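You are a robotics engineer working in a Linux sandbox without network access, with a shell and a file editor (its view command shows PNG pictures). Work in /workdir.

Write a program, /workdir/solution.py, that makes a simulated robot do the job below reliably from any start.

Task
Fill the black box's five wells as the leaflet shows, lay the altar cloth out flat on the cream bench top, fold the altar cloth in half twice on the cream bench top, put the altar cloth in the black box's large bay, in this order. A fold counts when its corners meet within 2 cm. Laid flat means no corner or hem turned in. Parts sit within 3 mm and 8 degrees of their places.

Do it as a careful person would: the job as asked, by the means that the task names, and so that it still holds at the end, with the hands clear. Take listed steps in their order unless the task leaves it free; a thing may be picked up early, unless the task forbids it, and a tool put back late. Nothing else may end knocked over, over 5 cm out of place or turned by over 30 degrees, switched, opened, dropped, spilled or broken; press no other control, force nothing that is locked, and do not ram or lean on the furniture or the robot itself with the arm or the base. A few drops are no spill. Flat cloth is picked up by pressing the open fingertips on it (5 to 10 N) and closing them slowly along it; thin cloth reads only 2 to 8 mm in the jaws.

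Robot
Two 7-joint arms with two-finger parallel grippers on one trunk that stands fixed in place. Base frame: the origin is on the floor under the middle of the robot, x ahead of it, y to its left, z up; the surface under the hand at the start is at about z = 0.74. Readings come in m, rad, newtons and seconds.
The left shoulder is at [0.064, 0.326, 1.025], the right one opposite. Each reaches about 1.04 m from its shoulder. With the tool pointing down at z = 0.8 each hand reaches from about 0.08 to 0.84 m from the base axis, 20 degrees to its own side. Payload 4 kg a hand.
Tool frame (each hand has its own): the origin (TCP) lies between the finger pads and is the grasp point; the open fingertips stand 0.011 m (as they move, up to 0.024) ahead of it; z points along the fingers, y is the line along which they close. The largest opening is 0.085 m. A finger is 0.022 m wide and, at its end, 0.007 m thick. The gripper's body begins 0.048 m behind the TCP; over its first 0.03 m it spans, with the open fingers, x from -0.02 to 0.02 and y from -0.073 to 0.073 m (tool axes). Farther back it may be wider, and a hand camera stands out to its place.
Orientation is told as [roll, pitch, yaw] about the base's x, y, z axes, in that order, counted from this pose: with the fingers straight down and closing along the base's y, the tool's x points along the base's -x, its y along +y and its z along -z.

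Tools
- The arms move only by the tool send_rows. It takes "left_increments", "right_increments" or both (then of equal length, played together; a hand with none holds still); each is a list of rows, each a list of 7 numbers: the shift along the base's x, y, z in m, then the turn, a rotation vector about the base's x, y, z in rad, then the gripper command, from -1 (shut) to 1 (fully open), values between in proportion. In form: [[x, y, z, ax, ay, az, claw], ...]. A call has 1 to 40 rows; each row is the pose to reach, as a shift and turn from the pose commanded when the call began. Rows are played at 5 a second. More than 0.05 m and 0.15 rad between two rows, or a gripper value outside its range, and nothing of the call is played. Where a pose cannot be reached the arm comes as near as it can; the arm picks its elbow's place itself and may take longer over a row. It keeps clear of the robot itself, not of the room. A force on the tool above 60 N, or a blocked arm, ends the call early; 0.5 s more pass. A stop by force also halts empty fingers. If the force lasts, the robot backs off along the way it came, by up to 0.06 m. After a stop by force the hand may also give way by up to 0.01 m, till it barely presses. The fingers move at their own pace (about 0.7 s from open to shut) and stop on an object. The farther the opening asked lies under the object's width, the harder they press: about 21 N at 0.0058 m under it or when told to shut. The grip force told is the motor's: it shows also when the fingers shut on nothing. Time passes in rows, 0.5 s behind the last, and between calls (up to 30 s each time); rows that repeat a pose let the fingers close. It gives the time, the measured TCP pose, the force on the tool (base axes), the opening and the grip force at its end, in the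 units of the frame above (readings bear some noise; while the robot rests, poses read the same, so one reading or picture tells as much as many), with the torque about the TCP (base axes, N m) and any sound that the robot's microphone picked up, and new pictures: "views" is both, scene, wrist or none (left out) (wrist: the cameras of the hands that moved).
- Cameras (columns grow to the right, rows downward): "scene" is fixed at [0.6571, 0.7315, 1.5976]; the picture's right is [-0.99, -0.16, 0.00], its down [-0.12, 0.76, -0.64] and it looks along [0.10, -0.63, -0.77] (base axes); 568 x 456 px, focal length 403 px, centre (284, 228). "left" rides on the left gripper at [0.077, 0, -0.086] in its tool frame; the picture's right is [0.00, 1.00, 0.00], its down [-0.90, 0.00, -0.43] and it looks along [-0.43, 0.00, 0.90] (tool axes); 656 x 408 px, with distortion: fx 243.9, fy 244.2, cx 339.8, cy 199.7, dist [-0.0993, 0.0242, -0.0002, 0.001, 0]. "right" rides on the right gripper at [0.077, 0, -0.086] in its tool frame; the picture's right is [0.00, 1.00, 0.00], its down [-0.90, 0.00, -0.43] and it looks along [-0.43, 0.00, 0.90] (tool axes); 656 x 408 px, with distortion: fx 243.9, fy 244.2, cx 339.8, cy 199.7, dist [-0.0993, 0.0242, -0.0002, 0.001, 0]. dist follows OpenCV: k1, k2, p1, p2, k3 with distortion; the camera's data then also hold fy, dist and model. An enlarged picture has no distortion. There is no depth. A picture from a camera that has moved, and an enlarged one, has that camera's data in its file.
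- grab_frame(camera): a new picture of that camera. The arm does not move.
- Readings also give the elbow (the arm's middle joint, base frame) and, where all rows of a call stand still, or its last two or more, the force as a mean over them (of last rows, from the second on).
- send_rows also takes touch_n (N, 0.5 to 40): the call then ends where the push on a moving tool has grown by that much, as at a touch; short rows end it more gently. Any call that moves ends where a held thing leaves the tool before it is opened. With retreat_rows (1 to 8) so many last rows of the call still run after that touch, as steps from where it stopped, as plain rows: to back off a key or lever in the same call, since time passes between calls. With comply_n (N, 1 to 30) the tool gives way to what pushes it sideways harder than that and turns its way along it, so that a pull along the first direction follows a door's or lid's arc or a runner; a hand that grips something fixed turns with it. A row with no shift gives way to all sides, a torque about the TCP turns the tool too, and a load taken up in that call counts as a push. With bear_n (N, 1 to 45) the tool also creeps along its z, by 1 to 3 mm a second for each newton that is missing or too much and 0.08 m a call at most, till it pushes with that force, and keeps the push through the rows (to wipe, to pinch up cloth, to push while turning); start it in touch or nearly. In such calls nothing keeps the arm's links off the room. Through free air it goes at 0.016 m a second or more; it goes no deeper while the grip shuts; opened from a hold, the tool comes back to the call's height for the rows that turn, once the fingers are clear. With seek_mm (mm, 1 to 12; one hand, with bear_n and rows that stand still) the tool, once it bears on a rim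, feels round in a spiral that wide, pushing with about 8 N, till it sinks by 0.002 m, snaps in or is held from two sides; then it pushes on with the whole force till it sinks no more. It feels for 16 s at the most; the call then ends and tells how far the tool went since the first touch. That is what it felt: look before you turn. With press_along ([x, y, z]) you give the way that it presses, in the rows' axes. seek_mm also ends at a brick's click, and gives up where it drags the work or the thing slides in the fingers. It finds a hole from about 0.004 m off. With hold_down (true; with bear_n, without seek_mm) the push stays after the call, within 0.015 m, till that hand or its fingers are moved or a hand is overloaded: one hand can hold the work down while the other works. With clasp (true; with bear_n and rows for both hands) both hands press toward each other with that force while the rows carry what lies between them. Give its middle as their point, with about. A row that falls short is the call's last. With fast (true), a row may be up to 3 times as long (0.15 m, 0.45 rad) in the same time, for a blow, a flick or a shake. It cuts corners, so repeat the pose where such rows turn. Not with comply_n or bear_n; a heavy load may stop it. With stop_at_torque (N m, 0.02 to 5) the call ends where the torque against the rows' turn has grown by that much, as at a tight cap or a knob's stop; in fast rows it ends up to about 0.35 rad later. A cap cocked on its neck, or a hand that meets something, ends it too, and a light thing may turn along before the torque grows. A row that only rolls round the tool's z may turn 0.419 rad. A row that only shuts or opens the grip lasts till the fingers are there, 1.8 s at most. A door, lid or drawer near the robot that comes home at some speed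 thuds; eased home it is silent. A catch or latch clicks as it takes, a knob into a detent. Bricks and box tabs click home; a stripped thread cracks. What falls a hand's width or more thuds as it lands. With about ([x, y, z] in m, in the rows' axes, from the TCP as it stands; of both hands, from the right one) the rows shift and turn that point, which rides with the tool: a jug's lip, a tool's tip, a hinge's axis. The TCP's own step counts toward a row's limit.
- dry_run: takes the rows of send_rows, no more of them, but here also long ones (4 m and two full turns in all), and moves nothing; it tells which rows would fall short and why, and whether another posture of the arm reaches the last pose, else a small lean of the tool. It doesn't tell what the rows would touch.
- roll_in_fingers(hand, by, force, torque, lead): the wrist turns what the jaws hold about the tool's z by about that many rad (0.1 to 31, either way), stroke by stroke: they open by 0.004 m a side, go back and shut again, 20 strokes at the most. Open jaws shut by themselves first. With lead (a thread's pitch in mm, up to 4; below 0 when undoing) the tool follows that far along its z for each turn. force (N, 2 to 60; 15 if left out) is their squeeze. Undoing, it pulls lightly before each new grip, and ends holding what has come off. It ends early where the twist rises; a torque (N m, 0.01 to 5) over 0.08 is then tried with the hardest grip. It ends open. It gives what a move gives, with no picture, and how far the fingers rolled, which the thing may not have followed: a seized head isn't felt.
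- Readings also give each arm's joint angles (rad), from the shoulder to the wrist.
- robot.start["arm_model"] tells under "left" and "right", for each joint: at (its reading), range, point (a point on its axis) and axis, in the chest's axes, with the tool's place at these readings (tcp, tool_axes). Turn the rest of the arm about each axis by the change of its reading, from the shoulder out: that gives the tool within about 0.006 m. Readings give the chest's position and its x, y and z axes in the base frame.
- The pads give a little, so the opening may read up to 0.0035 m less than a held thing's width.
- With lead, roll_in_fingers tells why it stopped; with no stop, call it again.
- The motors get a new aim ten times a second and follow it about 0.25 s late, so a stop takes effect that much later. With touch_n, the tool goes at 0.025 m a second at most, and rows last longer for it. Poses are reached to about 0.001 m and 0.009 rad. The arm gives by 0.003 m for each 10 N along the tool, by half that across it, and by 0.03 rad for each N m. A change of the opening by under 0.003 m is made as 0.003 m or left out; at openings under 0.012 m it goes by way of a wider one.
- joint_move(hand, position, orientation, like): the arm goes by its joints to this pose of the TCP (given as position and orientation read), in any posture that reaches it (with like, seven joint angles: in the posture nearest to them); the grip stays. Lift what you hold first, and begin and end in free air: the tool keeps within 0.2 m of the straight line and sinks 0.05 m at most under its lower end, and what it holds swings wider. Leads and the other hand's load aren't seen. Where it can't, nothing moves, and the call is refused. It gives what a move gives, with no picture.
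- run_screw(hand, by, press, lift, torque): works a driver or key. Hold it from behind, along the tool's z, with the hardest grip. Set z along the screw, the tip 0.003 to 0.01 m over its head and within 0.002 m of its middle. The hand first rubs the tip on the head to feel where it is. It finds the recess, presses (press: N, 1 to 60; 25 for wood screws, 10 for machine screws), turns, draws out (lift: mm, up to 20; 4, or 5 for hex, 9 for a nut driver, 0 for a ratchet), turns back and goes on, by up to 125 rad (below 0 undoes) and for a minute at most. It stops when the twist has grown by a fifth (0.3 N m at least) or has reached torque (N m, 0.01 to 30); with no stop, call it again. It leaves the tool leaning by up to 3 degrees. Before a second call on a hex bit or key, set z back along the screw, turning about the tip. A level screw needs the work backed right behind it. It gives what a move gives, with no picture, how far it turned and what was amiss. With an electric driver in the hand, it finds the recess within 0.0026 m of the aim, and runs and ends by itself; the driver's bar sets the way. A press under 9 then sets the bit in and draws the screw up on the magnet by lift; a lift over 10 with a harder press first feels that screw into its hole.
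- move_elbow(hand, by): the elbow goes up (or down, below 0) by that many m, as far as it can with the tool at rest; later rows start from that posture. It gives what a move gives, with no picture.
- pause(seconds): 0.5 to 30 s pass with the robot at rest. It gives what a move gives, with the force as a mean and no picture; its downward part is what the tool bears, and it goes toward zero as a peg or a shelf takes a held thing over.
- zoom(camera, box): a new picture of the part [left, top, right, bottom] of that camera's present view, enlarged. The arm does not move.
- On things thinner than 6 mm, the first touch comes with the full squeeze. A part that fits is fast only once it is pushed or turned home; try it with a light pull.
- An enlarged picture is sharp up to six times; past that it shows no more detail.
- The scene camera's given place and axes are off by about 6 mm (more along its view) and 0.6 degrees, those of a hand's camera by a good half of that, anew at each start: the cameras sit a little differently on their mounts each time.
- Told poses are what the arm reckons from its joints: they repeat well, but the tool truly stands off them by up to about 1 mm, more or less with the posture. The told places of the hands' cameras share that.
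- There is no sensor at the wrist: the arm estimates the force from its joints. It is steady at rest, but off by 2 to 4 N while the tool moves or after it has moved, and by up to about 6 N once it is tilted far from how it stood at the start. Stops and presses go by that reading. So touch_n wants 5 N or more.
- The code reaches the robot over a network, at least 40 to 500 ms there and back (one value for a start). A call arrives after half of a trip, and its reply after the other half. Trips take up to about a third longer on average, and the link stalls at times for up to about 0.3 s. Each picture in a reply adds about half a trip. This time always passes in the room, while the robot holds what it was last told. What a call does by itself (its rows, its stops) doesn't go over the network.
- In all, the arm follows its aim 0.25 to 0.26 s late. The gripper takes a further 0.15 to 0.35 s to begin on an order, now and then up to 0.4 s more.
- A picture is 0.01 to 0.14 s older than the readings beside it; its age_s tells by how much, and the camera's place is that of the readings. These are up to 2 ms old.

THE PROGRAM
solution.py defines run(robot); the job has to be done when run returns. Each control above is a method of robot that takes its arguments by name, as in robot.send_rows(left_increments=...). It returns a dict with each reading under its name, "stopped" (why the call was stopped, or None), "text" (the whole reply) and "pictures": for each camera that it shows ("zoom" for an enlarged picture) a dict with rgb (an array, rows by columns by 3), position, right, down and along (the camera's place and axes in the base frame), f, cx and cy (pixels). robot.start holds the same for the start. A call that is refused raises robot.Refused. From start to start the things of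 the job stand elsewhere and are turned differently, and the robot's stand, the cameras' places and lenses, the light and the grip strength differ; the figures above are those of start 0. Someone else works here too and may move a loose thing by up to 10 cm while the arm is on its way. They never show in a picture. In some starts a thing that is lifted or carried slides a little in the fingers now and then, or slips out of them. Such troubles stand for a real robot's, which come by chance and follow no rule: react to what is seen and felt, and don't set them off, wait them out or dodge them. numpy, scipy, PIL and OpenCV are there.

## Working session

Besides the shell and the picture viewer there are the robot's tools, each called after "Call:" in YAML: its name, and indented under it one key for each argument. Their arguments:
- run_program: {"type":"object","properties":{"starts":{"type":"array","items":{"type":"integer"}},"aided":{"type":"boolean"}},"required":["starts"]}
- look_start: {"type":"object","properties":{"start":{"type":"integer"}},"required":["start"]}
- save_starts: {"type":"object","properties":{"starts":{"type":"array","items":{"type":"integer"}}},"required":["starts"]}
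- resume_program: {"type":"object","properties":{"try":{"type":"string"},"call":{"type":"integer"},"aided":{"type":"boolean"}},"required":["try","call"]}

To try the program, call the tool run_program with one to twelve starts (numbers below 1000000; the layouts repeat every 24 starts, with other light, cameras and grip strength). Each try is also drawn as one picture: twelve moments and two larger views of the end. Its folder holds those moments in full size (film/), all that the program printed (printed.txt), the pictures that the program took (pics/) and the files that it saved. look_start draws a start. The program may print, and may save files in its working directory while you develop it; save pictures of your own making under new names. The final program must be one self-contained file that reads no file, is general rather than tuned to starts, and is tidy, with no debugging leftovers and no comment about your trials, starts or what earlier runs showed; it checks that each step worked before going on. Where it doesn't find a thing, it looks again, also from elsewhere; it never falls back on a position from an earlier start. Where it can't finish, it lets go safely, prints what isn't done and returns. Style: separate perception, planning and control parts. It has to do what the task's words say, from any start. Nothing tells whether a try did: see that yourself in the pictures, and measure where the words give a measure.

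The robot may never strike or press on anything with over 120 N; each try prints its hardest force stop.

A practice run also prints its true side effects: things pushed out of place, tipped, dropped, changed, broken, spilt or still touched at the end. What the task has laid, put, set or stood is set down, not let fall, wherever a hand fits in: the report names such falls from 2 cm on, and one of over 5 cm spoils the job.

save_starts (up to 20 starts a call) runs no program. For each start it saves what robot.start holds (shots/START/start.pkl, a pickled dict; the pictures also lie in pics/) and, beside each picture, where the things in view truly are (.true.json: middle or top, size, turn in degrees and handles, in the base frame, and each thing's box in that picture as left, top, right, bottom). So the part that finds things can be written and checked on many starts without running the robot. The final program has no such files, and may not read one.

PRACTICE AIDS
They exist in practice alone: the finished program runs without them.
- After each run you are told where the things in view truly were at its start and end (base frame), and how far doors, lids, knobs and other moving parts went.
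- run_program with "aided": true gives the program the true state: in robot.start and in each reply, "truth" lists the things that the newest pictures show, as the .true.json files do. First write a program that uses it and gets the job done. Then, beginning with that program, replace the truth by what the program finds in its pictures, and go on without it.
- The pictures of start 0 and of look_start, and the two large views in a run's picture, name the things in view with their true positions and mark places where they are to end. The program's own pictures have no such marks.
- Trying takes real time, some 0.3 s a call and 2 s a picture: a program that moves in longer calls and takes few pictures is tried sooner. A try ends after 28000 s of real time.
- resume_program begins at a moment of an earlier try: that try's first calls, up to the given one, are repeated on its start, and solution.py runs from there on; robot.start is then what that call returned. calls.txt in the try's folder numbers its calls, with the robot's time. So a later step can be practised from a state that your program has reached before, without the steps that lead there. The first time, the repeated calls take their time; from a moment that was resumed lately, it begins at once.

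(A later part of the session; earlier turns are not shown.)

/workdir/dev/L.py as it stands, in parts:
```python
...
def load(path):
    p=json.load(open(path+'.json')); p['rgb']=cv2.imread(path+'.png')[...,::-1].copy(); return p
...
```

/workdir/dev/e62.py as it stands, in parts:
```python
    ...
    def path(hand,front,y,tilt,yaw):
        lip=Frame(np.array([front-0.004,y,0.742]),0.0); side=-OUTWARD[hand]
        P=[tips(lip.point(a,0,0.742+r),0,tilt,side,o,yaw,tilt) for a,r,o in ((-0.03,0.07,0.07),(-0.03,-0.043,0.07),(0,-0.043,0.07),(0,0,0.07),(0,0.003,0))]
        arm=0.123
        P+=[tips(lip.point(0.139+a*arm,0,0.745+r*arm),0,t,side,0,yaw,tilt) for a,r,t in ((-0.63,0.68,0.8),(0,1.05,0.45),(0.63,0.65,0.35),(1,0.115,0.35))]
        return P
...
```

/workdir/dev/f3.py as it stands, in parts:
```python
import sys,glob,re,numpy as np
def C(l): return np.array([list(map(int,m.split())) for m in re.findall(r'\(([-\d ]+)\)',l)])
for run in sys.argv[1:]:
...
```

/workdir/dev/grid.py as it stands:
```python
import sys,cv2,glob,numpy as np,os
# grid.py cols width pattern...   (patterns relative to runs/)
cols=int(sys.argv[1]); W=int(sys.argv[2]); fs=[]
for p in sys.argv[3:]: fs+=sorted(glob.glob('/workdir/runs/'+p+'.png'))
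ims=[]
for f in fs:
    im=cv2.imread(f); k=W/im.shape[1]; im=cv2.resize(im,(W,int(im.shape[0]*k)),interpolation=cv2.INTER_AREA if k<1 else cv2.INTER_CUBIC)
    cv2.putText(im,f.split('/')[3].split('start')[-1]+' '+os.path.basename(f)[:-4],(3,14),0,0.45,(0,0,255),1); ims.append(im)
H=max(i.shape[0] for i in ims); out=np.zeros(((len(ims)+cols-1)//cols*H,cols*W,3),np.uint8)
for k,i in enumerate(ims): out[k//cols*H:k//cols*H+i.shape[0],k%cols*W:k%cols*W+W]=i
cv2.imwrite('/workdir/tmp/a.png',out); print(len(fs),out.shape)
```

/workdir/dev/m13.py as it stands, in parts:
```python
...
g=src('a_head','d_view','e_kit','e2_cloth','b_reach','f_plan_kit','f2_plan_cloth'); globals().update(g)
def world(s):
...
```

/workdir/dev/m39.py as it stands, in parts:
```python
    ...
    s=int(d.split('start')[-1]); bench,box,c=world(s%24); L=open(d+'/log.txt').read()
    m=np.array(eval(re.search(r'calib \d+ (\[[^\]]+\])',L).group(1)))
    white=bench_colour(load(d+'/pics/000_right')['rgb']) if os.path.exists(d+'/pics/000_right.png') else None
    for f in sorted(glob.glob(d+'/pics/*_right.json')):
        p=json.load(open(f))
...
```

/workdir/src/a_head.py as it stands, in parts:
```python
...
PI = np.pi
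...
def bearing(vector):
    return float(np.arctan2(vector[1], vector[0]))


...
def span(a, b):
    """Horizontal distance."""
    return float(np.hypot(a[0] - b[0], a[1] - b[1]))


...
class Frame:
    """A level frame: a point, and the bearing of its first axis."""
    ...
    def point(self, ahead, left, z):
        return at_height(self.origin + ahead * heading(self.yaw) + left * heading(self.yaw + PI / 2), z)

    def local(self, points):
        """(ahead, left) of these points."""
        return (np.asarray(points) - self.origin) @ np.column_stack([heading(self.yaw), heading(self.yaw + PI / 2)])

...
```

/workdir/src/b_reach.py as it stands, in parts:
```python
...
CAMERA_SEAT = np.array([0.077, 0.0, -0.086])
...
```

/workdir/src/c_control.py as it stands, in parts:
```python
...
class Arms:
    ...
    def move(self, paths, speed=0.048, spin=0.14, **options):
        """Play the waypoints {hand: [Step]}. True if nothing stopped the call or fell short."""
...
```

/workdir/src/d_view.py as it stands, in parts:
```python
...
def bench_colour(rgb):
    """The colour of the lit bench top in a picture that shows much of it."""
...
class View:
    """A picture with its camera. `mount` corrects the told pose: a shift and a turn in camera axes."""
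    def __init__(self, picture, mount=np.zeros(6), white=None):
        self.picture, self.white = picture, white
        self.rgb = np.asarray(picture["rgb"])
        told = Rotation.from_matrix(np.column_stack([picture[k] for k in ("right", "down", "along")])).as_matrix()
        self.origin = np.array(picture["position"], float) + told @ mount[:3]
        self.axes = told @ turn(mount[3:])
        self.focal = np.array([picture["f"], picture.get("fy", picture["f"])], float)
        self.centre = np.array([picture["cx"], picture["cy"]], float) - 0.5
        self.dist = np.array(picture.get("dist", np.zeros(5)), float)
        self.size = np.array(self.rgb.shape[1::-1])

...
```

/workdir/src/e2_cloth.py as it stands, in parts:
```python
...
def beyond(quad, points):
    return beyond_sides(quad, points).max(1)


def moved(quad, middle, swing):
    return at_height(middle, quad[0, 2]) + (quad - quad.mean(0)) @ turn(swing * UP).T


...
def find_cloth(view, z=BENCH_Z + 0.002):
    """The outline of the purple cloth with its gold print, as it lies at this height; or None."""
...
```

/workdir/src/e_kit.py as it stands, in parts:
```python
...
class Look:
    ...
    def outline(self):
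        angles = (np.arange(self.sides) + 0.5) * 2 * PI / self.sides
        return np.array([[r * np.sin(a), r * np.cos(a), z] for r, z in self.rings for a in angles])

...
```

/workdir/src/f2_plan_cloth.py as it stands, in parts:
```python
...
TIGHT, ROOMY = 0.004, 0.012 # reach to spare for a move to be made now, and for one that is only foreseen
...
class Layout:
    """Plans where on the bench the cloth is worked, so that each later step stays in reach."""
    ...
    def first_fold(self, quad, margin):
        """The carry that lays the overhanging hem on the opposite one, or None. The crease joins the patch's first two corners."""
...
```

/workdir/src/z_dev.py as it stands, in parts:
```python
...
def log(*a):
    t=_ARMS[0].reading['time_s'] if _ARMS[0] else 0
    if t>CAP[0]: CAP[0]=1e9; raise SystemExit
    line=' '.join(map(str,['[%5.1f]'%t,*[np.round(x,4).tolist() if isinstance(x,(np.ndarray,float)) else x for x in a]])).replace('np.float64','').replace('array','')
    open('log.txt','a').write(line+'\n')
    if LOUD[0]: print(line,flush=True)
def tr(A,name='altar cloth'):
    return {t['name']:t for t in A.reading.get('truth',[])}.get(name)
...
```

```bash
cd /workdir; cut -c1-230 runs/114_start3/log.txt | head -130
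```

```text
[ 26.7] calib 3 [0.0025, -0.0034, -0.0003, 0.0035, -0.003, -0.0033] 0.0002
[ 26.7] noted {'rose': ([0.583, -0.438], np.True_, 0.0003), 'ince': ([0.617, -0.382], np.True_, 0.0003), 'jade': ([0.615, -0.259], np.True_, 0.0006), 'moon': ([0.653, -0.12], np.True_, 0.0003), 'voti': ([0.593, -0.323], np.True_, 
[ 31.9] inspect votive candle [0.5926, -0.3227, 0.74] True -> ([0.5932, -0.3217, 0.74], [0.0, 0.0, 1.0], 5e-05) TRUE [0.592, -0.322, 0.769] tilt 0 yaw -90.0 z [0.74, 0.798]
[ 35.9] take [-0.0005, -0.0001, -0.0001] room 0.0138
[ 37.9] grip 0.032
[ 48.6] insert 0 0.0006 [0.8, -1.5, 1.0] TRUE [0.843, -0.485, 0.781] tilt 0 yaw -84.0 z [0.752, 0.81]
[ 50.9] SEATED votive candle [0.8442, -0.4859, 0.752] TRUE [0.844, -0.485, 0.781] tilt 0 yaw -84.0 z [0.752, 0.81]
[ 54.5] inspect moon oil bottle [0.6526, -0.1196, 0.74] True -> ([0.6539, -0.1171, 0.74], [0.0, 0.0, 1.0], 0.00025) TRUE [0.654, -0.118, 0.779] tilt 0 yaw -130.0 z [0.74, 0.818]
[ 59.2] take [0.0008, 0.0001, -0.0002] room 0.069
[ 60.8] grip 0.0257
[ 69.6] insert 0 0.0165 [1.0, -1.1, 1.3] TRUE [0.802, -0.483, 0.791] tilt 2 yaw -127.0 z [0.752, 0.831]
[ 71.6] stars 6 7 [23.3407, 23.0279, 35.9155, 22.7987, 38.3833, 114.7845]
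[ 79.8] gauged [-0.0229, 0.0, 0.0625] TRUE [0.767, -0.389, 0.783] tilt 1 yaw -127.0 z [0.744, 0.823]
[ 88.2] insert 1 0.0038 [0.8, -0.9, 0.6] TRUE [0.801, -0.482, 0.791] tilt 2 yaw -127.0 z [0.752, 0.831]
[ 90.5] SEATED moon oil bottle [0.8004, -0.4822, 0.752] TRUE [0.8, -0.482, 0.791] tilt 0 yaw -127.0 z [0.752, 0.83]
[ 93.0] inspect rose salt jar [0.5833, -0.4381, 0.74] True -> ([0.5824, -0.4372, 0.74], [0.0, 0.0, 1.0], 6e-05) TRUE [0.582, -0.438, 0.771] tilt 0 yaw -107.0 z [0.74, 0.802]
[ 97.2] take [-0.0001, 0.0, 0.0001] room 0.0207
[ 99.0] grip 0.0296
[106.2] insert 0 0.0339 [2.5, 0.6, 0.3] TRUE [0.757, -0.48, 0.802] tilt 9 yaw -104.0 z [0.769, 0.836]
[108.1] stars 7 7 [16.601, 18.3054, 21.7101, 29.3719, 24.6904, 28.0899, 30.679]
[115.8] gauged [-0.0227, -0.0001, 0.0636] TRUE [0.762, -0.39, 0.777] tilt 9 yaw -104.0 z [0.743, 0.81]
[123.5] insert 1 0.0189 [1.8, -0.9, 1.7] TRUE [0.755, -0.48, 0.802] tilt 9 yaw -104.0 z [0.769, 0.836]
[130.4] stop stopped in row 2 (right hand): it sank and bears again, or is held from two sides; the commanded pose is now the measured one []
[130.4] seek 0.0062 TRUE [0.754, -0.476, 0.79] tilt 9 yaw -104.0 z [0.756, 0.823]
[132.3] stars 8 7 [18.7549, 21.1955, 20.2667, 32.3699, 28.0218, 30.753, 33.5239, 99.2641]
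[134.3] BOX MOVED Frame(origin=([ 0.76724543, -0.34890437,  0.745     ]), yaw=(-1.625141328402182)) Frame(origin=([ 0.76015116, -0.34448195,  0.745     ]), yaw=(-1.6358963722781275))
[141.1] gauged [-0.0231, -0.0001, 0.0646] TRUE [0.756, -0.385, 0.776] tilt 7 yaw -105.0 z [0.743, 0.809]
[148.6] insert 2 0.018 [2.7, -0.6, -0.1] TRUE [0.747, -0.476, 0.801] tilt 11 yaw -105.0 z [0.767, 0.835]
[152.0] stop stopped in row 2 (right hand): it sank and bears again, or is held from two sides; the commanded pose is now the measured one []
[152.0] seek 0.0079 TRUE [0.746, -0.476, 0.791] tilt 11 yaw -105.0 z [0.757, 0.825]
[153.9] stars 7 7 [17.4951, 19.9376, 21.3282, 31.608, 29.5401, 27.0579, 32.6364]
[153.9] put on bench True [0.7486, -0.5906, 0.8083] [0.324, -0.2834, -0.9026]
[159.1] touch [-0.0002, -0.0001, 0.0022] [-0.387, 0.997, -0.22, 1.154, 0.606, 0.674, -0.831] TRUE [0.75, -0.593, 0.773] tilt 13 yaw -142.0 z [0.739, 0.808]
[168.0] inspect rose salt jar [0.7533, -0.5955, 0.74] True -> ([0.7449, -0.5873, 0.74], [0.0, 0.0, 1.0], 6e-05) TRUE [0.744, -0.588, 0.771] tilt 0 yaw -143.0 z [0.74, 0.802]
[171.8] take [0.0002, -0.0001, 0.0006] room 0.0441
[173.6] grip 0.03
[175.5] BOX MOVED Frame(origin=([ 0.76015116, -0.34448195,  0.745     ]), yaw=(-1.6358963722781275)) Frame(origin=([ 0.75204776, -0.34394874,  0.745     ]), yaw=(-1.6475427880921754))
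[182.0] insert 0 -0.0003 [2.6, -0.3, 1.0] TRUE [0.739, -0.475, 0.783] tilt 0 yaw -143.0 z [0.752, 0.814]
[184.6] SEATED rose salt jar [0.7396, -0.4742, 0.752] TRUE [0.739, -0.475, 0.783] tilt 0 yaw -143.0 z [0.752, 0.814]
[187.1] inspect jade point [0.6154, -0.2593, 0.74] True -> ([0.6164, -0.2597, 0.74], [0.0, 0.0, 1.0], 0.00013) TRUE [0.616, -0.261, 0.776] tilt 0 yaw -88.0 z [0.74, 0.812]
[191.2] take [0.0002, -0.0004, 0.0003] room 0.0196
[192.4] grip 0.0242
[200.1] insert 0 0.0189 [1.8, -1.4, 0.1] TRUE [0.699, -0.471, 0.804] tilt 0 yaw -65.0 z [0.768, 0.84]
[202.1] stars 8 9 [15.7804, 22.3403, 19.5722, 27.5277, 29.3569, 32.9438, 32.3327, 47.1295]
[212.1] gauged [-0.0172, 0.0, 0.051] TRUE [0.749, -0.383, 0.78] tilt 0 yaw -65.0 z [0.744, 0.816]
[218.2] insert 1 0.0008 [3.3, 0.9, 1.6] TRUE [0.698, -0.471, 0.788] tilt 0 yaw -64.0 z [0.752, 0.824]
[220.7] SEATED jade point [0.6993, -0.4703, 0.752] TRUE [0.698, -0.471, 0.788] tilt 0 yaw -64.0 z [0.752, 0.824]
[223.0] inspect incense tube [0.6173, -0.3816, 0.74] True -> ([0.6168, -0.3799, 0.74], [0.0, 0.0, 1.0], 0.0001) TRUE [0.617, -0.381, 0.772] tilt 0 yaw -115.0 z [0.74, 0.805]
[226.8] take [-0.0009, 0.0005, -0.0009] room 0.0133
[228.3] grip 0.0254
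[236.3] insert 0 0.0 [-0.3, 0.5, 7.3] TRUE [0.66, -0.468, 0.784] tilt 0 yaw -115.0 z [0.752, 0.817]
[239.1] SEATED incense tube [0.6601, -0.4668, 0.752] TRUE [0.66, -0.467, 0.784] tilt 0 yaw -115.0 z [0.752, 0.817]
[241.3] check ['incense tube', 'votive candle', 'jade point', 'rose salt jar', 'moon oil bottle']
[247.7] edge Frame(origin=([0.53998231, 0.00346434, 0.        ]), yaw=(0.006415572500740003)) Frame(origin=([0.53993786, 0.00314408, 0.        ]), yaw=(0.005822972740641406))
[247.7] slack 0.0
[252.1] survey open 0.33 top 0.812 (628 423 2) (646 276 1) (698 228 1) (849 380 1) 148 207 225 71 228 214
[252.1] flat? False 0.33 dep 0.095 (807 403 m0.6) (648 277 m1.0) (700 229 m1.0) (851 307 m0.7) (848 380 m0.7)
[252.1] wipe {'left': ([0.719, 0.25], [0.703, 0.067])}
[264.5] wiped open 0.69 top 0.781 (635 441 1) (573 290 1) (699 37 1) (899 273 1) 163 409 313 283 326 309
[268.4] survey open 0.69 top 0.781 (635 441 1) (573 290 1) (695 39 1) (900 274 1) 163 406 313 279 327 312
[268.4] flat? False 0.66 dep 0.116 (636 438 m1.0) (575 289 m0.8) (697 40 m0.9) (898 275 m0.9)
[268.4] wipe {'left': ([0.603, 0.294], [0.583, -0.062]), 'right': ([0.702, 0.068], [0.864, -0.06])}
[281.0] wiped open 0.95 top 0.756 (536 204 1) (600 -94 1) (888 -74 1) (848 232 1) 305 449 313 289 410 309
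[285.4] survey open 0.96 top 0.758 (536 201 1) (605 -97 1) (885 -77 1) (848 232 1) 306 446 314 281 409 311
[285.4] flat? False 0.93 dep 0.023 (846 231 m0.8) (537 198 m1.0) (607 -96 m0.8) (886 -74 m0.9)
[285.4] wipe {'right': ([0.606, -0.068], [0.583, -0.077]), 'left': ([0.827, 0.21], [0.862, 0.205])}
[296.4] wiped open 0.94 top 0.758 (577 217 1) (580 -93 1) (872 -90 1) (889 223 1) 310 426 312 292 442 313
[300.7] survey open 0.95 top 0.756 (577 217 1) (577 -93 1) (872 -90 1) (888 223 1) 310 426 311 295 443 313
[300.7] flat? False 0.93 dep 0.014 (885 223 m0.9) (578 215 m1.0) (580 -92 m1.0) (873 -87 m0.9)
[300.7] wipe {'left': ([0.598, 0.195], [0.581, 0.204]), 'right': ([0.853, -0.066], [0.864, -0.075])}
[310.4] wiped open 1.0 top 0.753 (560 224 1) (577 -93 1) (885 -94 1) (878 221 1) 317 455 318 308 435 315
[313.7] survey open 0.99 top 0.753 (563 220 1) (576 -92 1) (883 -95 1) (877 220 1) 312 449 314 307 434 315
[313.7] flat? False 0.96 dep 0.009 (875 219 m0.9) (565 219 m1.0) (579 -92 m1.0) (884 -91 m0.8)
[313.7] wipe {'right': ([0.595, -0.069], [0.583, -0.077]), 'left': ([0.855, 0.2], [0.862, 0.205])}
[324.1] wiped open 1.0 top 0.743 (566 223 1) (563 -95 1) (881 -92 1) (885 225 1) 318 445 319 318 454 317
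[327.9] survey open 1.0 top 0.749 (561 218 1) (560 -98 1) (874 -96 1) (878 219 1) 316 443 317 314 449 315
[327.9] flat? True 0.98 dep 0.004 (875 218 m0.9) (563 216 m1.0) (563 -98 m0.8) (874 -94 m0.8)
[327.9] carry first_fold None [[0.023, 0.2118], [0.0185, -0.1033], [0.3366, -0.1006], [0.3391, 0.2154]]
[327.9] wipe {'left': ([0.617, 0.196], [0.567, 0.195]), 'right': ([0.614, -0.08], [0.568, -0.084])}
[337.6] wiped open 1.0 top 0.745 (521 217 -15) (521 -97 -14) (830 -95 1) (831 220 1) 314 439 310 309 444 315
[341.0] survey open 1.0 top 0.746 (521 216 -19) (523 -98 -19) (826 -95 1) (827 220 1) 314 436 307 304 440 315
[341.0] fit [0.6688, 0.0603, -0.0088] [0.0005, 0.001, 0.0016]
[341.0] carry first_fold ['left', 'right'] [[-0.028, 0.2115], [-0.0308, -0.1036], [0.2873, -0.0992], [0.2881, 0.2168]]
[357.4] flap [('left', 0.002, ([0.5, 0.3, 6.4])), ('right', 0.002, ([ 3.6, -0.5,  3.3]))]
[357.4]  open 1.0 top 0.763 (511 211 21) (511 -94 23) (822 -97 1) (824 219 1) 305 438 314 312 443 316
[361.1] lifted True open 0.57 top 0.891 (577 216 149) (580 -98 151) (743 -95 1) (743 218 1) 314 382 222 222 386 313
[361.1] [([-0.4, -2.2,  1. ]), ([ 0.8,  2.5, -0.3])]
[364.4] laid True open 0.52 top 0.787 (709 218 44) (711 -96 47) (746 -94 1) (748 219 1) 314 317 58 58 320 313
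[364.4] [([ 0.3, -2.1,  3.6]), ([0.1, 1.3, 3. ])]
[379.8] left open 0.53 top 0.75 (752 217 5) (749 -97 10) (747 -94 1) (748 219 1) 314 311 6 10 316 313
[383.7] survey open 0.53 top 0.75 (752 217 5) (749 -97 10) (747 -94 1) (748 219 1) 314 311 6 10 316 313
[383.7] neat? [0.3154, 0.1578, 0.3174, 0.158] 0.0026 gaps [0.0, 0.0, 0.0, 0.0] [[0.5922, 0.2172], [0.5949, -0.0982], [0.7526, -0.0984], [0.7502, 0.219]]
[383.7] lines 0
[383.7] beyond [0.0098, 0.0084]
[383.7] carry second_fold None [[0.0535, 0.2138], [0.0543, -0.1016], [0.2121, -0.1028], [0.2115, 0.2147]]
[383.7] wipe {'left': ([0.672, 0.06], [0.67, 0.058])}
[397.3] wiped open 0.51 top 0.746 (830 -17 6) (513 -11 -1) (521 -12 -10) (832 -13 1) 317 309 7 12 319 311
[401.3] survey open 0.51 top 0.746 (828 -18 6) (513 -11 -1) (521 -12 -10) (831 -14 1) 315 307 7 12 318 310
[401.3] fit [0.6701, 0.0628, -0.0052] [0.0009, 0.0015, 0.0019]
[401.3] carry second_fold ['left'] [[0.2888, 0.1371], [-0.0266, 0.1386], [-0.0289, -0.0191], [0.2886, -0.0209]]
[413.0] flap [('left', 0.0027, ([ 0.1, -3. ,  7.5]))]
[413.0]  open 0.51 top 0.763 (828 -18 6) (512 -13 13) (515 -11 5) (830 -15 1) 316 313 6 9 318 315
[416.6] lifted True open 0.3 top 0.888 (718 -21 5) (563 -13 147) (556 -13 140) (720 -17 1) 210 211 6 10 214 215
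[416.6] [([0. , 0.4, 1.3])]
[419.6] laid True open 0.26 top 0.784 (718 -21 5) (712 -9 34) (700 -13 35) (720 -17 1) 32 36 6 13 35 40
[419.6] [([-1.7, -1.1,  2.6])]
[429.2] left open 0.28 top 0.756 (718 -21 2) (725 -14 2) (716 -15 8) (720 -17 1) 10 9 5 11 6 8
[433.1] survey open 0.28 top 0.756 (718 -21 2) (725 -14 2) (716 -15 8) (720 -17 1) 10 9 5 11 6 8
[433.1] neat? [0.1578, 0.1552, 0.1583, 0.1633] 0.0056 gaps [0.0072, 0.0035] [[0.7277, -0.0179], [0.7233, 0.1398], [0.5682, 0.1429], [0.5644, -0.0154]]
[433.1] lines 0
[433.1] beyond [0.009]
[437.1] carry stow None [[0.1876, -0.0222], [0.1841, 0.1355], [0.029, 0.1396], [0.0244, -0.0187]]
[437.1] wipe {'left': ([0.646, 0.062], [0.608, 0.062])}
[452.0] wiped open 0.26 top 0.757 (507 69 -3) (507 60 -1) (511 68 6) (508 65 -6) 9 10 5 11 7 13
[456.8] survey open 0.27 top 0.756 (505 70 -6) (505 61 -5) (509 69 3) (506 66 -9) 9 10 5 12 6 13
[456.8] fit [0.6119, 0.0636, -0.0314] [0.0009, 0.0024, 0.0042]
[456.8] carry stow ['right'] [[-0.0423, 0.0621], [0.0693, -0.0494], [0.1841, 0.055], [0.078, 0.1725]]
[467.8] flap [('right', 0.0047, ([3.8, 0.5, 7.3]))]
[467.8]  open 0.26 top 0.771 (507 71 29) (504 64 31) (510 70 29) (508 67 27) 8 3 5 9 6 4
[473.7] lifted True open 0.11 top 1.01 (787 -305 267) (793 -311 270) (790 -303 265) (791 -309 266) 9 4 6 10 5 6
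[473.7] [([1.2, 1. , 0.5])]
[473.7] box seen Frame(origin=([ 0.75417046, -0.34488768,  0.745     ]), yaw=(-1.6505081658293472))
[478.9] laid True open 0.24 top 0.803 (701 -383 61) (707 -389 63) (704 -381 58) (704 -387 59) 9 5 5 10 5 6
[478.9] [([2.4, 1.3, 2.7])]
[490.3] left open 0.27 top 0.762 (671 -418 7) (678 -419 7) (676 -407 11) (670 -420 5) 7 13 3 13 8 16
[492.5] survey open 0.27 top 0.762 (671 -418 7) (678 -419 7) (676 -407 11) (670 -420 5) 7 13 3 13 8 16
[492.5] neat? [0.1643, 0.1592, 0.1643, 0.1592] 0.0074 gaps [0.0065, 0.0132] [[0.6711, -0.4201], [0.8353, -0.4199], [0.8351, -0.2607], [0.6709, -0.2609]]
[492.5] lines 0
[492.5] check ['incense tube', 'votive candle', 'jade point', 'rose salt jar', 'moon oil bottle']
[496.4] end open 0.27 top 0.762 (671 -418 7) (678 -419 7) (676 -407 11) (670 -420 5) 7 13 3 13 8 16
```

```bash
cd /workdir; sed -n '/carry first_fold \[/,/carry second_fold/p' runs/114_start14/log.txt | cut -c1-200; ls runs/114_start14/pics | grep png | tail -42 | tr '\n' ' '; cat dev/z.py
```

```text
[208.1] carry first_fold ['left', 'right'] [[-0.0237, 0.3021], [-0.0258, -0.0053], [0.29, -0.0117], [0.2861, 0.2998]]
[220.9] flap [('left', 0.0015, ([ 1. , -0.1,  1.5])), ('right', 0.0015, ([ 0.1,  0.9, -0.2]))]
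[220.9]  open 0.99 top 0.758 (510 295 12) (517 -8 18) (830 -14 1) (825 297 1) 303 445 315 314 434 311
[224.8] lifted True open 0.57 top 0.894 (575 300 154) (584 -15 149) (755 -10 1) (747 299 1) 315 390 230 226 383 309
[224.8] [([ 0.5, -3.4,  0.7]), ([-1.3,  1.8, -1.3])]
[227.8] laid True open 0.52 top 0.78 (706 297 40) (715 -19 36) (756 -10 1) (750 298 1) 316 313 59 55 321 308
[227.8] [([ 0. , -3.3,  2.3]), ([-0.2,  2.7,  0.7])]
[241.2] left open 0.52 top 0.76 (756 292 5) (738 -20 9) (756 -12 1) (750 296 1) 313 304 8 21 316 308
[245.5] survey open 0.52 top 0.76 (756 292 5) (738 -20 9) (756 -12 1) (750 296 1) 313 304 8 21 316 308
[245.5] neat? [0.3208, 0.155, 0.3176, 0.1566] 0.011 gaps [0.0, 0.0, 0.0, 0.0] [[0.5983, 0.305], [0.6017, -0.0158], [0.7566, -0.0219], [0.7546, 0.2956]]
[245.5] lines 0
[245.5] beyond [0.0118, 0.0134]
[245.5] carry second_fold None [[0.0583, 0.3057], [0.0621, -0.0151], [0.217, -0.021], [0.2146, 0.2965]]
075_right.png 077_zoom.png 083_right.png 088_right.png 090_right.png 092_right.png 108_right.png 110_right.png 114_right.png 116_right.png 117_zoom.png 126_right.png 127_zoom.png 135_right.png 136_zoom.png 144_right.png 145_zoom.png 149_left.png 150_right.png 153_left.png 154_right.png 157_left.png 158_right.png 164_right.png 165_zoom.png 173_right.png 174_zoom.png 178_left.png 181_left.png 183_left.png 188_right.png 189_zoom.png 191_right.png 199_right.png 200_zoom.png 204_right.png 207_right.png 208_right.png 210_right.png 215_right.png 216_zoom.png 217_right.png import sys,glob,os,cv2,numpy as np
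# z.py cols width RUN:first:count ...   zooms of cloth (index from the first purple one)
cols=int(sys.argv[1]); W=int(sys.argv[2]); ims=[]
for spec in sys.argv[3:]:
    run,a,n=spec.split(':'); L=[]
    for f in sorted(glob.glob(f'/workdir/runs/{run}/pics/*_zoom.png')):
        im=cv2.imread(f); h=cv2.cvtColor(im,cv2.COLOR_BGR2HSV)
        if ((h[...,0]>120)&(h[...,0]<152)&(h[...,1]>70)).mean()>0.06: L.append((f,im))
    a=int(a); L=L[a:] 
    for f,im in L[:int(n)]:
        k=W/im.shape[1]; im=cv2.resize(im,(W,int(im.shape[0]*k)),interpolation=cv2.INTER_AREA)
        cv2.putText(im,run.split('start')[-1]+' '+os.path.basename(f)[:3],(3,14),0,0.5,(0,0,255),1); ims.append(im)
H=max(i.shape[0] for i in ims); out=np.zeros(((len(ims)+cols-1)//cols*H,cols*W,3),np.uint8)
for k,i in enumerate(ims): out[k//cols*H:k//cols*H+i.shape[0],k%cols*W:k%cols*W+W]=i
cv2.imwrite('/workdir/tmp/a.png',out); print(len(ims),out.shape)
```

```bash
cd /workdir; python3 dev/grid.py 2 820 '114_start14/pics/145_zoom' '114_start14/pics/165_zoom' '114_start14/pics/15[37]_left' '114_start14/pics/15[48]_right'
```

```text
6 (1545, 1640, 3)
```

View /workdir/tmp/a.png

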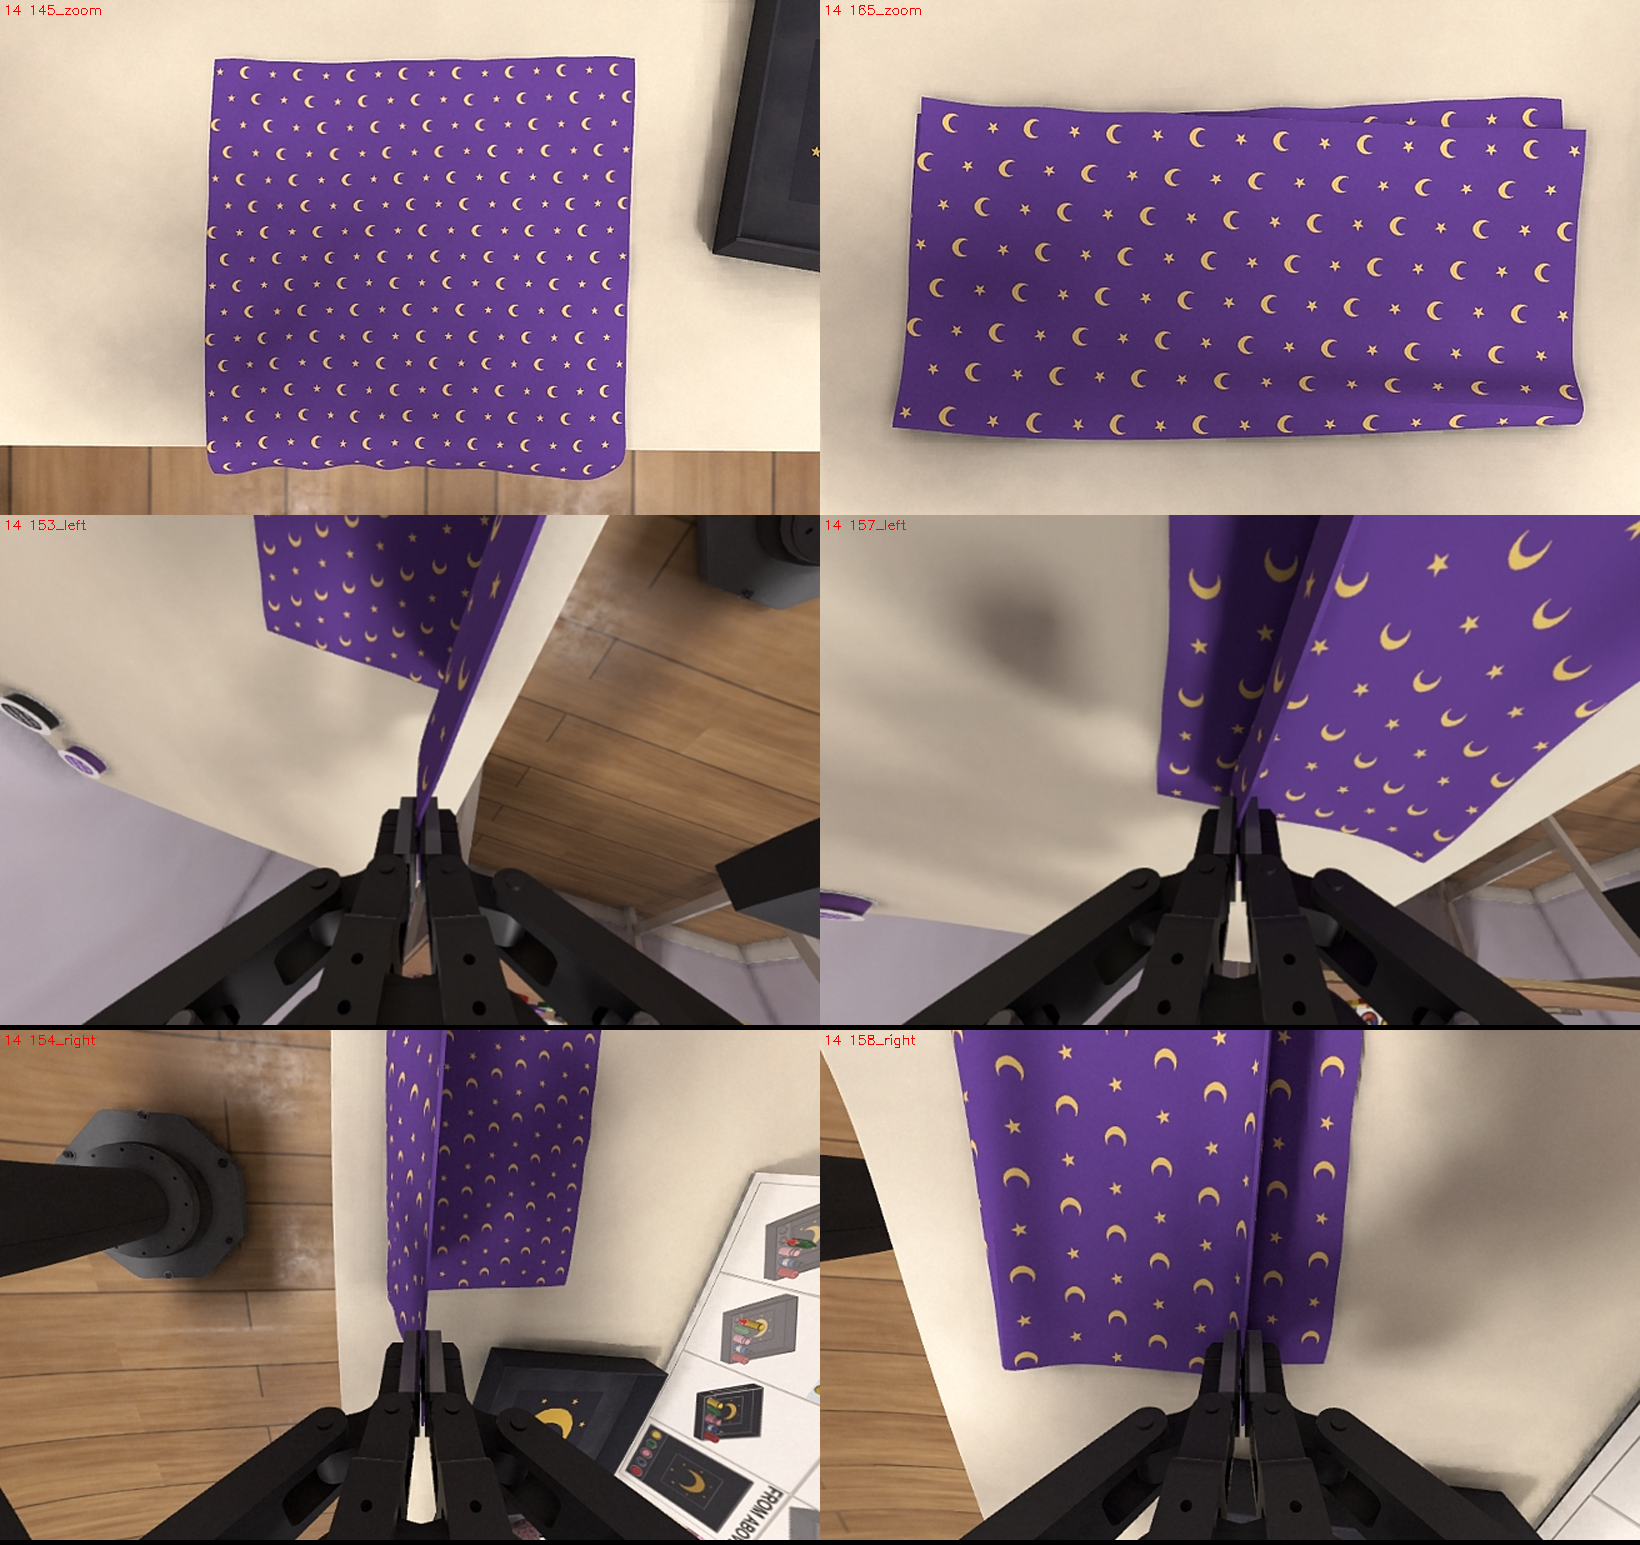

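```bash
cd /workdir; cat > dev/m41.py <<'E'
from m13 import *
import re
def C(l): return np.array([list(map(int,m.split())) for m in re.findall(r'\(([-\d ]+)\)',l)])/1000
g['log']=lambda *a:None
for d in sorted(glob.glob('/workdir/runs/%s_start*'%sys.argv[1])):
    s=int(d.split('start')[-1]); bench,box,c=world(s%24); T=open(d+'/log.txt').read(); L=T.split('\n')
    m=np.array(eval(re.search(r'calib \d+ (\[[^\]]+\])',T).group(1)))
    i=next(i for i,l in enumerate(L) if 'carry first_fold [' in l); c=C(next(l for l in L[i:] if '] lifted' in l)); c2=C(next(l for l in L[i:] if '] laid' in l))
    far=c[np.argsort(c[:,2])[:2]]; far=far[np.argsort(-bench.local(far)[:,1])]; far[:,2]=0.742
    F=Frame(far.mean(0),bearing(far[0]-far[1])-PI/2)
    fs=sorted(glob.glob(d+'/pics/*_left.json')); k=next(k for k,f in enumerate(fs) if k and int(os.path.basename(f)[:3])>90 and os.path.exists(f.replace('_left','_right').replace(os.path.basename(f)[:3],'%03d'%(int(os.path.basename(f)[:3])+1))) and 0.95<json.load(open(f))['position'][2]<1.02 and abs(bench.local(np.array(json.load(open(f))['position']))[0])<0.12)
    n=int(os.path.basename(fs[k])[:3]); out=''; allp=[]
    for hand,name,mm in (('left','%03d_left'%n,np.zeros(6)),('right','%03d_right'%(n+1),m)):
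        p=load(d+'/pics/'+name); v=View(p,mm,bench_colour(p['rgb'])); o=find_cloth(v,0.7415)
        if not o: out+=' none'; continue
        P=F.local(o.points[o.sure]); e=P[(np.abs(P[:,0])<0.02)&(np.abs(P[:,1])<0.14)]; sd=P[(P[:,0]<-0.012)&(P[:,0]>-0.07)&(np.abs(np.abs(P[:,1])-0.156)<0.02)]
        a,b=np.polyfit(e[:,1],e[:,0],1); allp.append(e); h=span(*far)/2
        out+=' | %s y %+4.0f..%+4.0f err L %+4.1f R %+4.1f mean %+4.1f side %+4.1f n%d'%(hand[0],1000*e[:,1].min(),1000*e[:,1].max(),1000*(b+a*0.13),1000*(b-a*0.13),1000*e[:,0].mean(),1000*(np.abs(sd[:,1]).mean()-h),len(sd))
    e=np.vstack(allp); a,b=np.polyfit(e[:,1],e[:,0],1)
    print('%2d'%s,n,out,'| both L %+4.1f R %+4.1f'%(1000*(b+a*0.13),1000*(b-a*0.13)))
E
cd dev; python3 m41.py 114
```

```text
10 145  | l y  +29..+139 err L +2.6 R -0.4 mean +2.1 side +3.3 n29 | r y -139.. +10 err L +1.0 R +0.6 mean +0.7 side -0.3 n30 | both L +2.4 R +0.2
14 153  | l y  +79..+139 err L +0.4 R -13.4 mean -0.7 side +0.7 n29 | r y -138.. +58 err L -3.5 R +1.3 mean -0.3 side -1.4 n29 | both L -1.5 R +0.6
15 137  | l y  +52..+138 err L -1.1 R -8.9 mean -2.2 side -2.9 n29 | r y -140.. +23 err L -1.4 R +0.5 mean -0.1 side +0.8 n29 | both L -2.3 R +0.6
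18 139  | l y  +50..+138 err L -3.3 R -12.9 mean -4.6 side +0.1 n29 | r y -139.. +15 err L -4.3 R -1.6 mean -2.3 side -1.8 n29 | both L -4.8 R -1.6
19 134  | l y  +53..+140 err L +1.5 R -4.1 mean +0.8 side +4.7 n29 | r y -139.. +19 err L -2.4 R +0.7 mean -0.1 side -1.5 n30 | both L +0.6 R -0.2
 2 147  | l y   +6..+139 err L +0.2 R -2.9 mean -0.4 side +2.8 n29 | r y -138.. +16 err L -0.3 R +1.2 mean +0.8 side +1.1 n29 | both L -0.6 R +1.1
22 168  | l y  +45..+139 err L +2.9 R -2.0 mean +2.2 side +1.9 n29 | r y -140.. +11 err L -2.4 R -1.0 mean -1.4 side -0.5 n29 | both L +2.4 R -2.3
 3 253  | l y   +7..+138 err L -2.5 R -2.9 mean -2.6 side +1.4 n29 | r y -138.. +16 err L -3.0 R +0.4 mean -0.5 side -0.3 n29 | both L -3.2 R +0.3
40 138  | l y  -12..+139 err L -4.1 R -6.2 mean -4.6 side -2.1 n30 | r y -139.. +14 err L -3.8 R +2.2 mean +0.6 side -0.1 n29 | both L -5.9 R +2.0
 6 136  | l y  +48..+138 err L -1.7 R -4.4 mean -2.1 side +7.3 n30 | r y -138.. +15 err L -0.4 R +2.5 mean +1.7 side -0.6 n29 | both L -2.5 R +3.0
 7 157  | l y  +33..+139 err L -4.9 R -10.0 mean -5.8 side -0.5 n29 | r y -139.. +18 err L -3.9 R -0.7 mean -1.6 side -1.6 n30 | both L -6.3 R -0.4
 8 167  | l y  +22..+139 err L +2.4 R -0.9 mean +1.8 side -2.1 n29 | r y -139.. +16 err L -0.3 R +1.0 mean +0.6 side +2.3 n29 | both L +1.9 R +0.3
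```

```bash
cd /workdir; cat > dev/m42.py <<'E'
from m13 import *
import re
def C(l): return np.array([list(map(int,m.split())) for m in re.findall(r'\(([-\d ]+)\)',l)])/1000
g['log']=lambda *a:None
def drawn(outline,patch):
    far=Frame(patch[2:].mean(0),bearing(patch[3]-patch[0]))
    points=outline.points[outline.sure&(np.abs(beyond(patch,outline.points))<0.025)&(far.local(outline.points)[:,0]>-0.07)]
    fit=least_squares(lambda move: beyond(moved(patch,move,move[2]),points),[*patch.mean(0)[:2],0.0],loss='soft_l1',f_scale=0.002)
    return moved(patch,fit.x,fit.x[2]),fit,len(points)
R=[]
for d in sorted(glob.glob('/workdir/runs/%s_start*'%sys.argv[1])):
    s=int(d.split('start')[-1]); bench0,box,c=world(s%24); T=open(d+'/log.txt').read(); L=T.split('\n')
    m=np.array(eval(re.search(r'calib \d+ (\[[^\]]+\])',T).group(1)))
    e=re.findall(r'origin=\(\[([^\]]+)\]\), yaw=\(([^)]+)\)',next(l for l in L if '] edge' in l))[-1]; bench=Frame(np.array(eval(e[0])),float(e[1]))
    i=next(i for i,l in enumerate(L) if 'carry first_fold [' in l); q=np.array([bench.point(a,b,0.742) for a,b in eval(L[i][L[i].index('[['):])])
    carry=next(filter(None,(Layout(bench,box,'right',u,0.04,0.55*(s%24==16)).first_fold(q,TIGHT) for u in (True,False))))
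    c,c2,c3=(C(next(l for l in L[i:] if k in l)) for k in ('] lifted','] laid','] left open'))
    o=np.argsort(c[:,2]); f=sorted(o[:2],key=lambda k:-bench.local(c[k])[1]); h=sorted(o[2:],key=lambda k:-bench.local(c[k])[1])
    fs=sorted(glob.glob(d+'/pics/*_right.json')); at,ax=carry.lift[-1]['right']
    fn=min(fs,key=lambda f:np.linalg.norm(np.array(json.load(open(f))['position'])-at-ax@CAMERA_SEAT))
    p=load(fn[:-5]); v=View(p,m,bench_colour(p['rgb'])); out=find_cloth(v,0.7415)
    P,fit,n=drawn(out,carry.patch); B=lambda x:1000*(bench.local(x)-bench.local(0*x))
    mv=B(P[[3,2]]-carry.patch[[3,2]]); tr=B(c[f]-carry.patch[[3,2]]); held=B(c2[h]-c[f]); end=B(c3[h]-c3[f])
    R.append([*mv[:,0],mv[:,1].mean(),*tr[:,0],tr[:,1].mean(),*held[:,0],held[:,1].mean(),*end[:,0],end[:,1].mean()])
    print('%2d n%3d res %.1f'%(s,n,1000*np.percentile(np.abs(fit.fun),90)),'seen L%+5.1f R%+5.1f y%+5.1f | true L%+5.1f R%+5.1f y%+5.1f | held-lifted L%+3.0f R%+3.0f y%+5.1f | end L%+3.0f R%+3.0f y%+5.1f'%tuple(R[-1]),'| corrected held L%+3.0f R%+3.0f y%+5.1f'%tuple(np.array(R[-1][6:9])+R[-1][:3]))
R=np.array(R); print(R.mean(0).round(1),R.std(0).round(1)); X=R[:,6:9]+R[:,:3]; print(X.mean(0),X.std(0))
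E
cd dev; python3 m42.py 114
```

```text
10 n121 res 1.0 seen L +6.1 R +1.2 y -2.1 | true L +4.8 R +0.9 y -1.4 | held-lifted L-36 R-33 y -2.1 | end L +5 R -2 y +2.5 | corrected held L-30 R-32 y -4.2
14 n150 res 0.9 seen L +1.9 R+11.9 y +2.3 | true L +5.9 R+10.3 y +0.2 | held-lifted L-41 R-40 y -5.5 | end L +6 R-18 y -6.0 | corrected held L-39 R-28 y -3.3
15 n125 res 1.0 seen L +3.9 R -2.3 y -5.3 | true L +5.3 R -2.8 y -6.3 | held-lifted L-39 R-29 y +1.9 | end L +4 R +2 y +5.0 | corrected held L-35 R-31 y -3.4
18 n127 res 1.0 seen L -2.6 R +7.8 y -2.6 | true L +2.5 R +9.0 y -3.0 | held-lifted L-36 R-41 y -1.5 | end L +8 R -5 y -0.0 | corrected held L-39 R-33 y -4.1
19 n125 res 0.9 seen L +5.5 R +1.1 y -5.3 | true L +7.9 R +0.3 y -6.0 | held-lifted L-42 R-31 y +5.6 | end L +2 R +3 y +8.0 | corrected held L-36 R-30 y +0.3
 2 n123 res 0.8 seen L +2.3 R +3.8 y +0.6 | true L +2.1 R +2.8 y -0.2 | held-lifted L-35 R-34 y -1.1 | end L +3 R +2 y -1.5 | corrected held L-33 R-30 y -0.5
22 n124 res 1.2 seen L +4.8 R +0.6 y -1.7 | true L +7.5 R +1.6 y -0.2 | held-lifted L-41 R-33 y -4.1 | end L +4 R -2 y +1.5 | corrected held L-36 R-32 y -5.8
 3 n121 res 0.7 seen L -2.2 R +0.9 y +2.8 | true L +1.2 R +0.2 y -0.3 | held-lifted L-34 R-32 y -0.3 | end L +4 R +2 y -2.5 | corrected held L-36 R-31 y +2.5
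40 n120 res 1.8 seen L -1.3 R -2.1 y -5.9 | true L +2.5 R -4.4 y -4.6 | held-lifted L-54 R-11 y +3.8 | end L +2 R +4 y +6.4 | corrected held L-55 R-13 y -2.1
 6 n122 res 0.9 seen L +2.1 R +2.9 y -0.5 | true L +1.8 R +0.7 y -2.2 | held-lifted L-35 R-33 y -5.1 | end L +6 R +0 y +0.0 | corrected held L-33 R-30 y -5.6
 7 n125 res 0.8 seen L +1.1 R +1.6 y -3.2 | true L +5.4 R +2.0 y -4.3 | held-lifted L-38 R-33 y +1.1 | end L +3 R -1 y +6.5 | corrected held L-37 R-31 y -2.1
 8 n122 res 0.8 seen L +0.3 R +1.3 y -0.4 | true L +0.1 R +0.6 y -0.1 | held-lifted L-34 R-32 y -4.0 | end L +2 R +1 y -3.5 | corrected held L-34 R-31 y -4.4
[  1.8   2.4  -1.8   3.9   1.8  -2.4 -38.7 -31.8  -0.9   4.1  -1.2   1.4] [2.8 3.8 2.8 2.4 4.  2.3 5.3 7.2 3.4 1.8 5.6 4.2]
[-36.90590381 -29.41065026  -2.73028609] [6.02613444 5.17839107 2.3652338 ]
```

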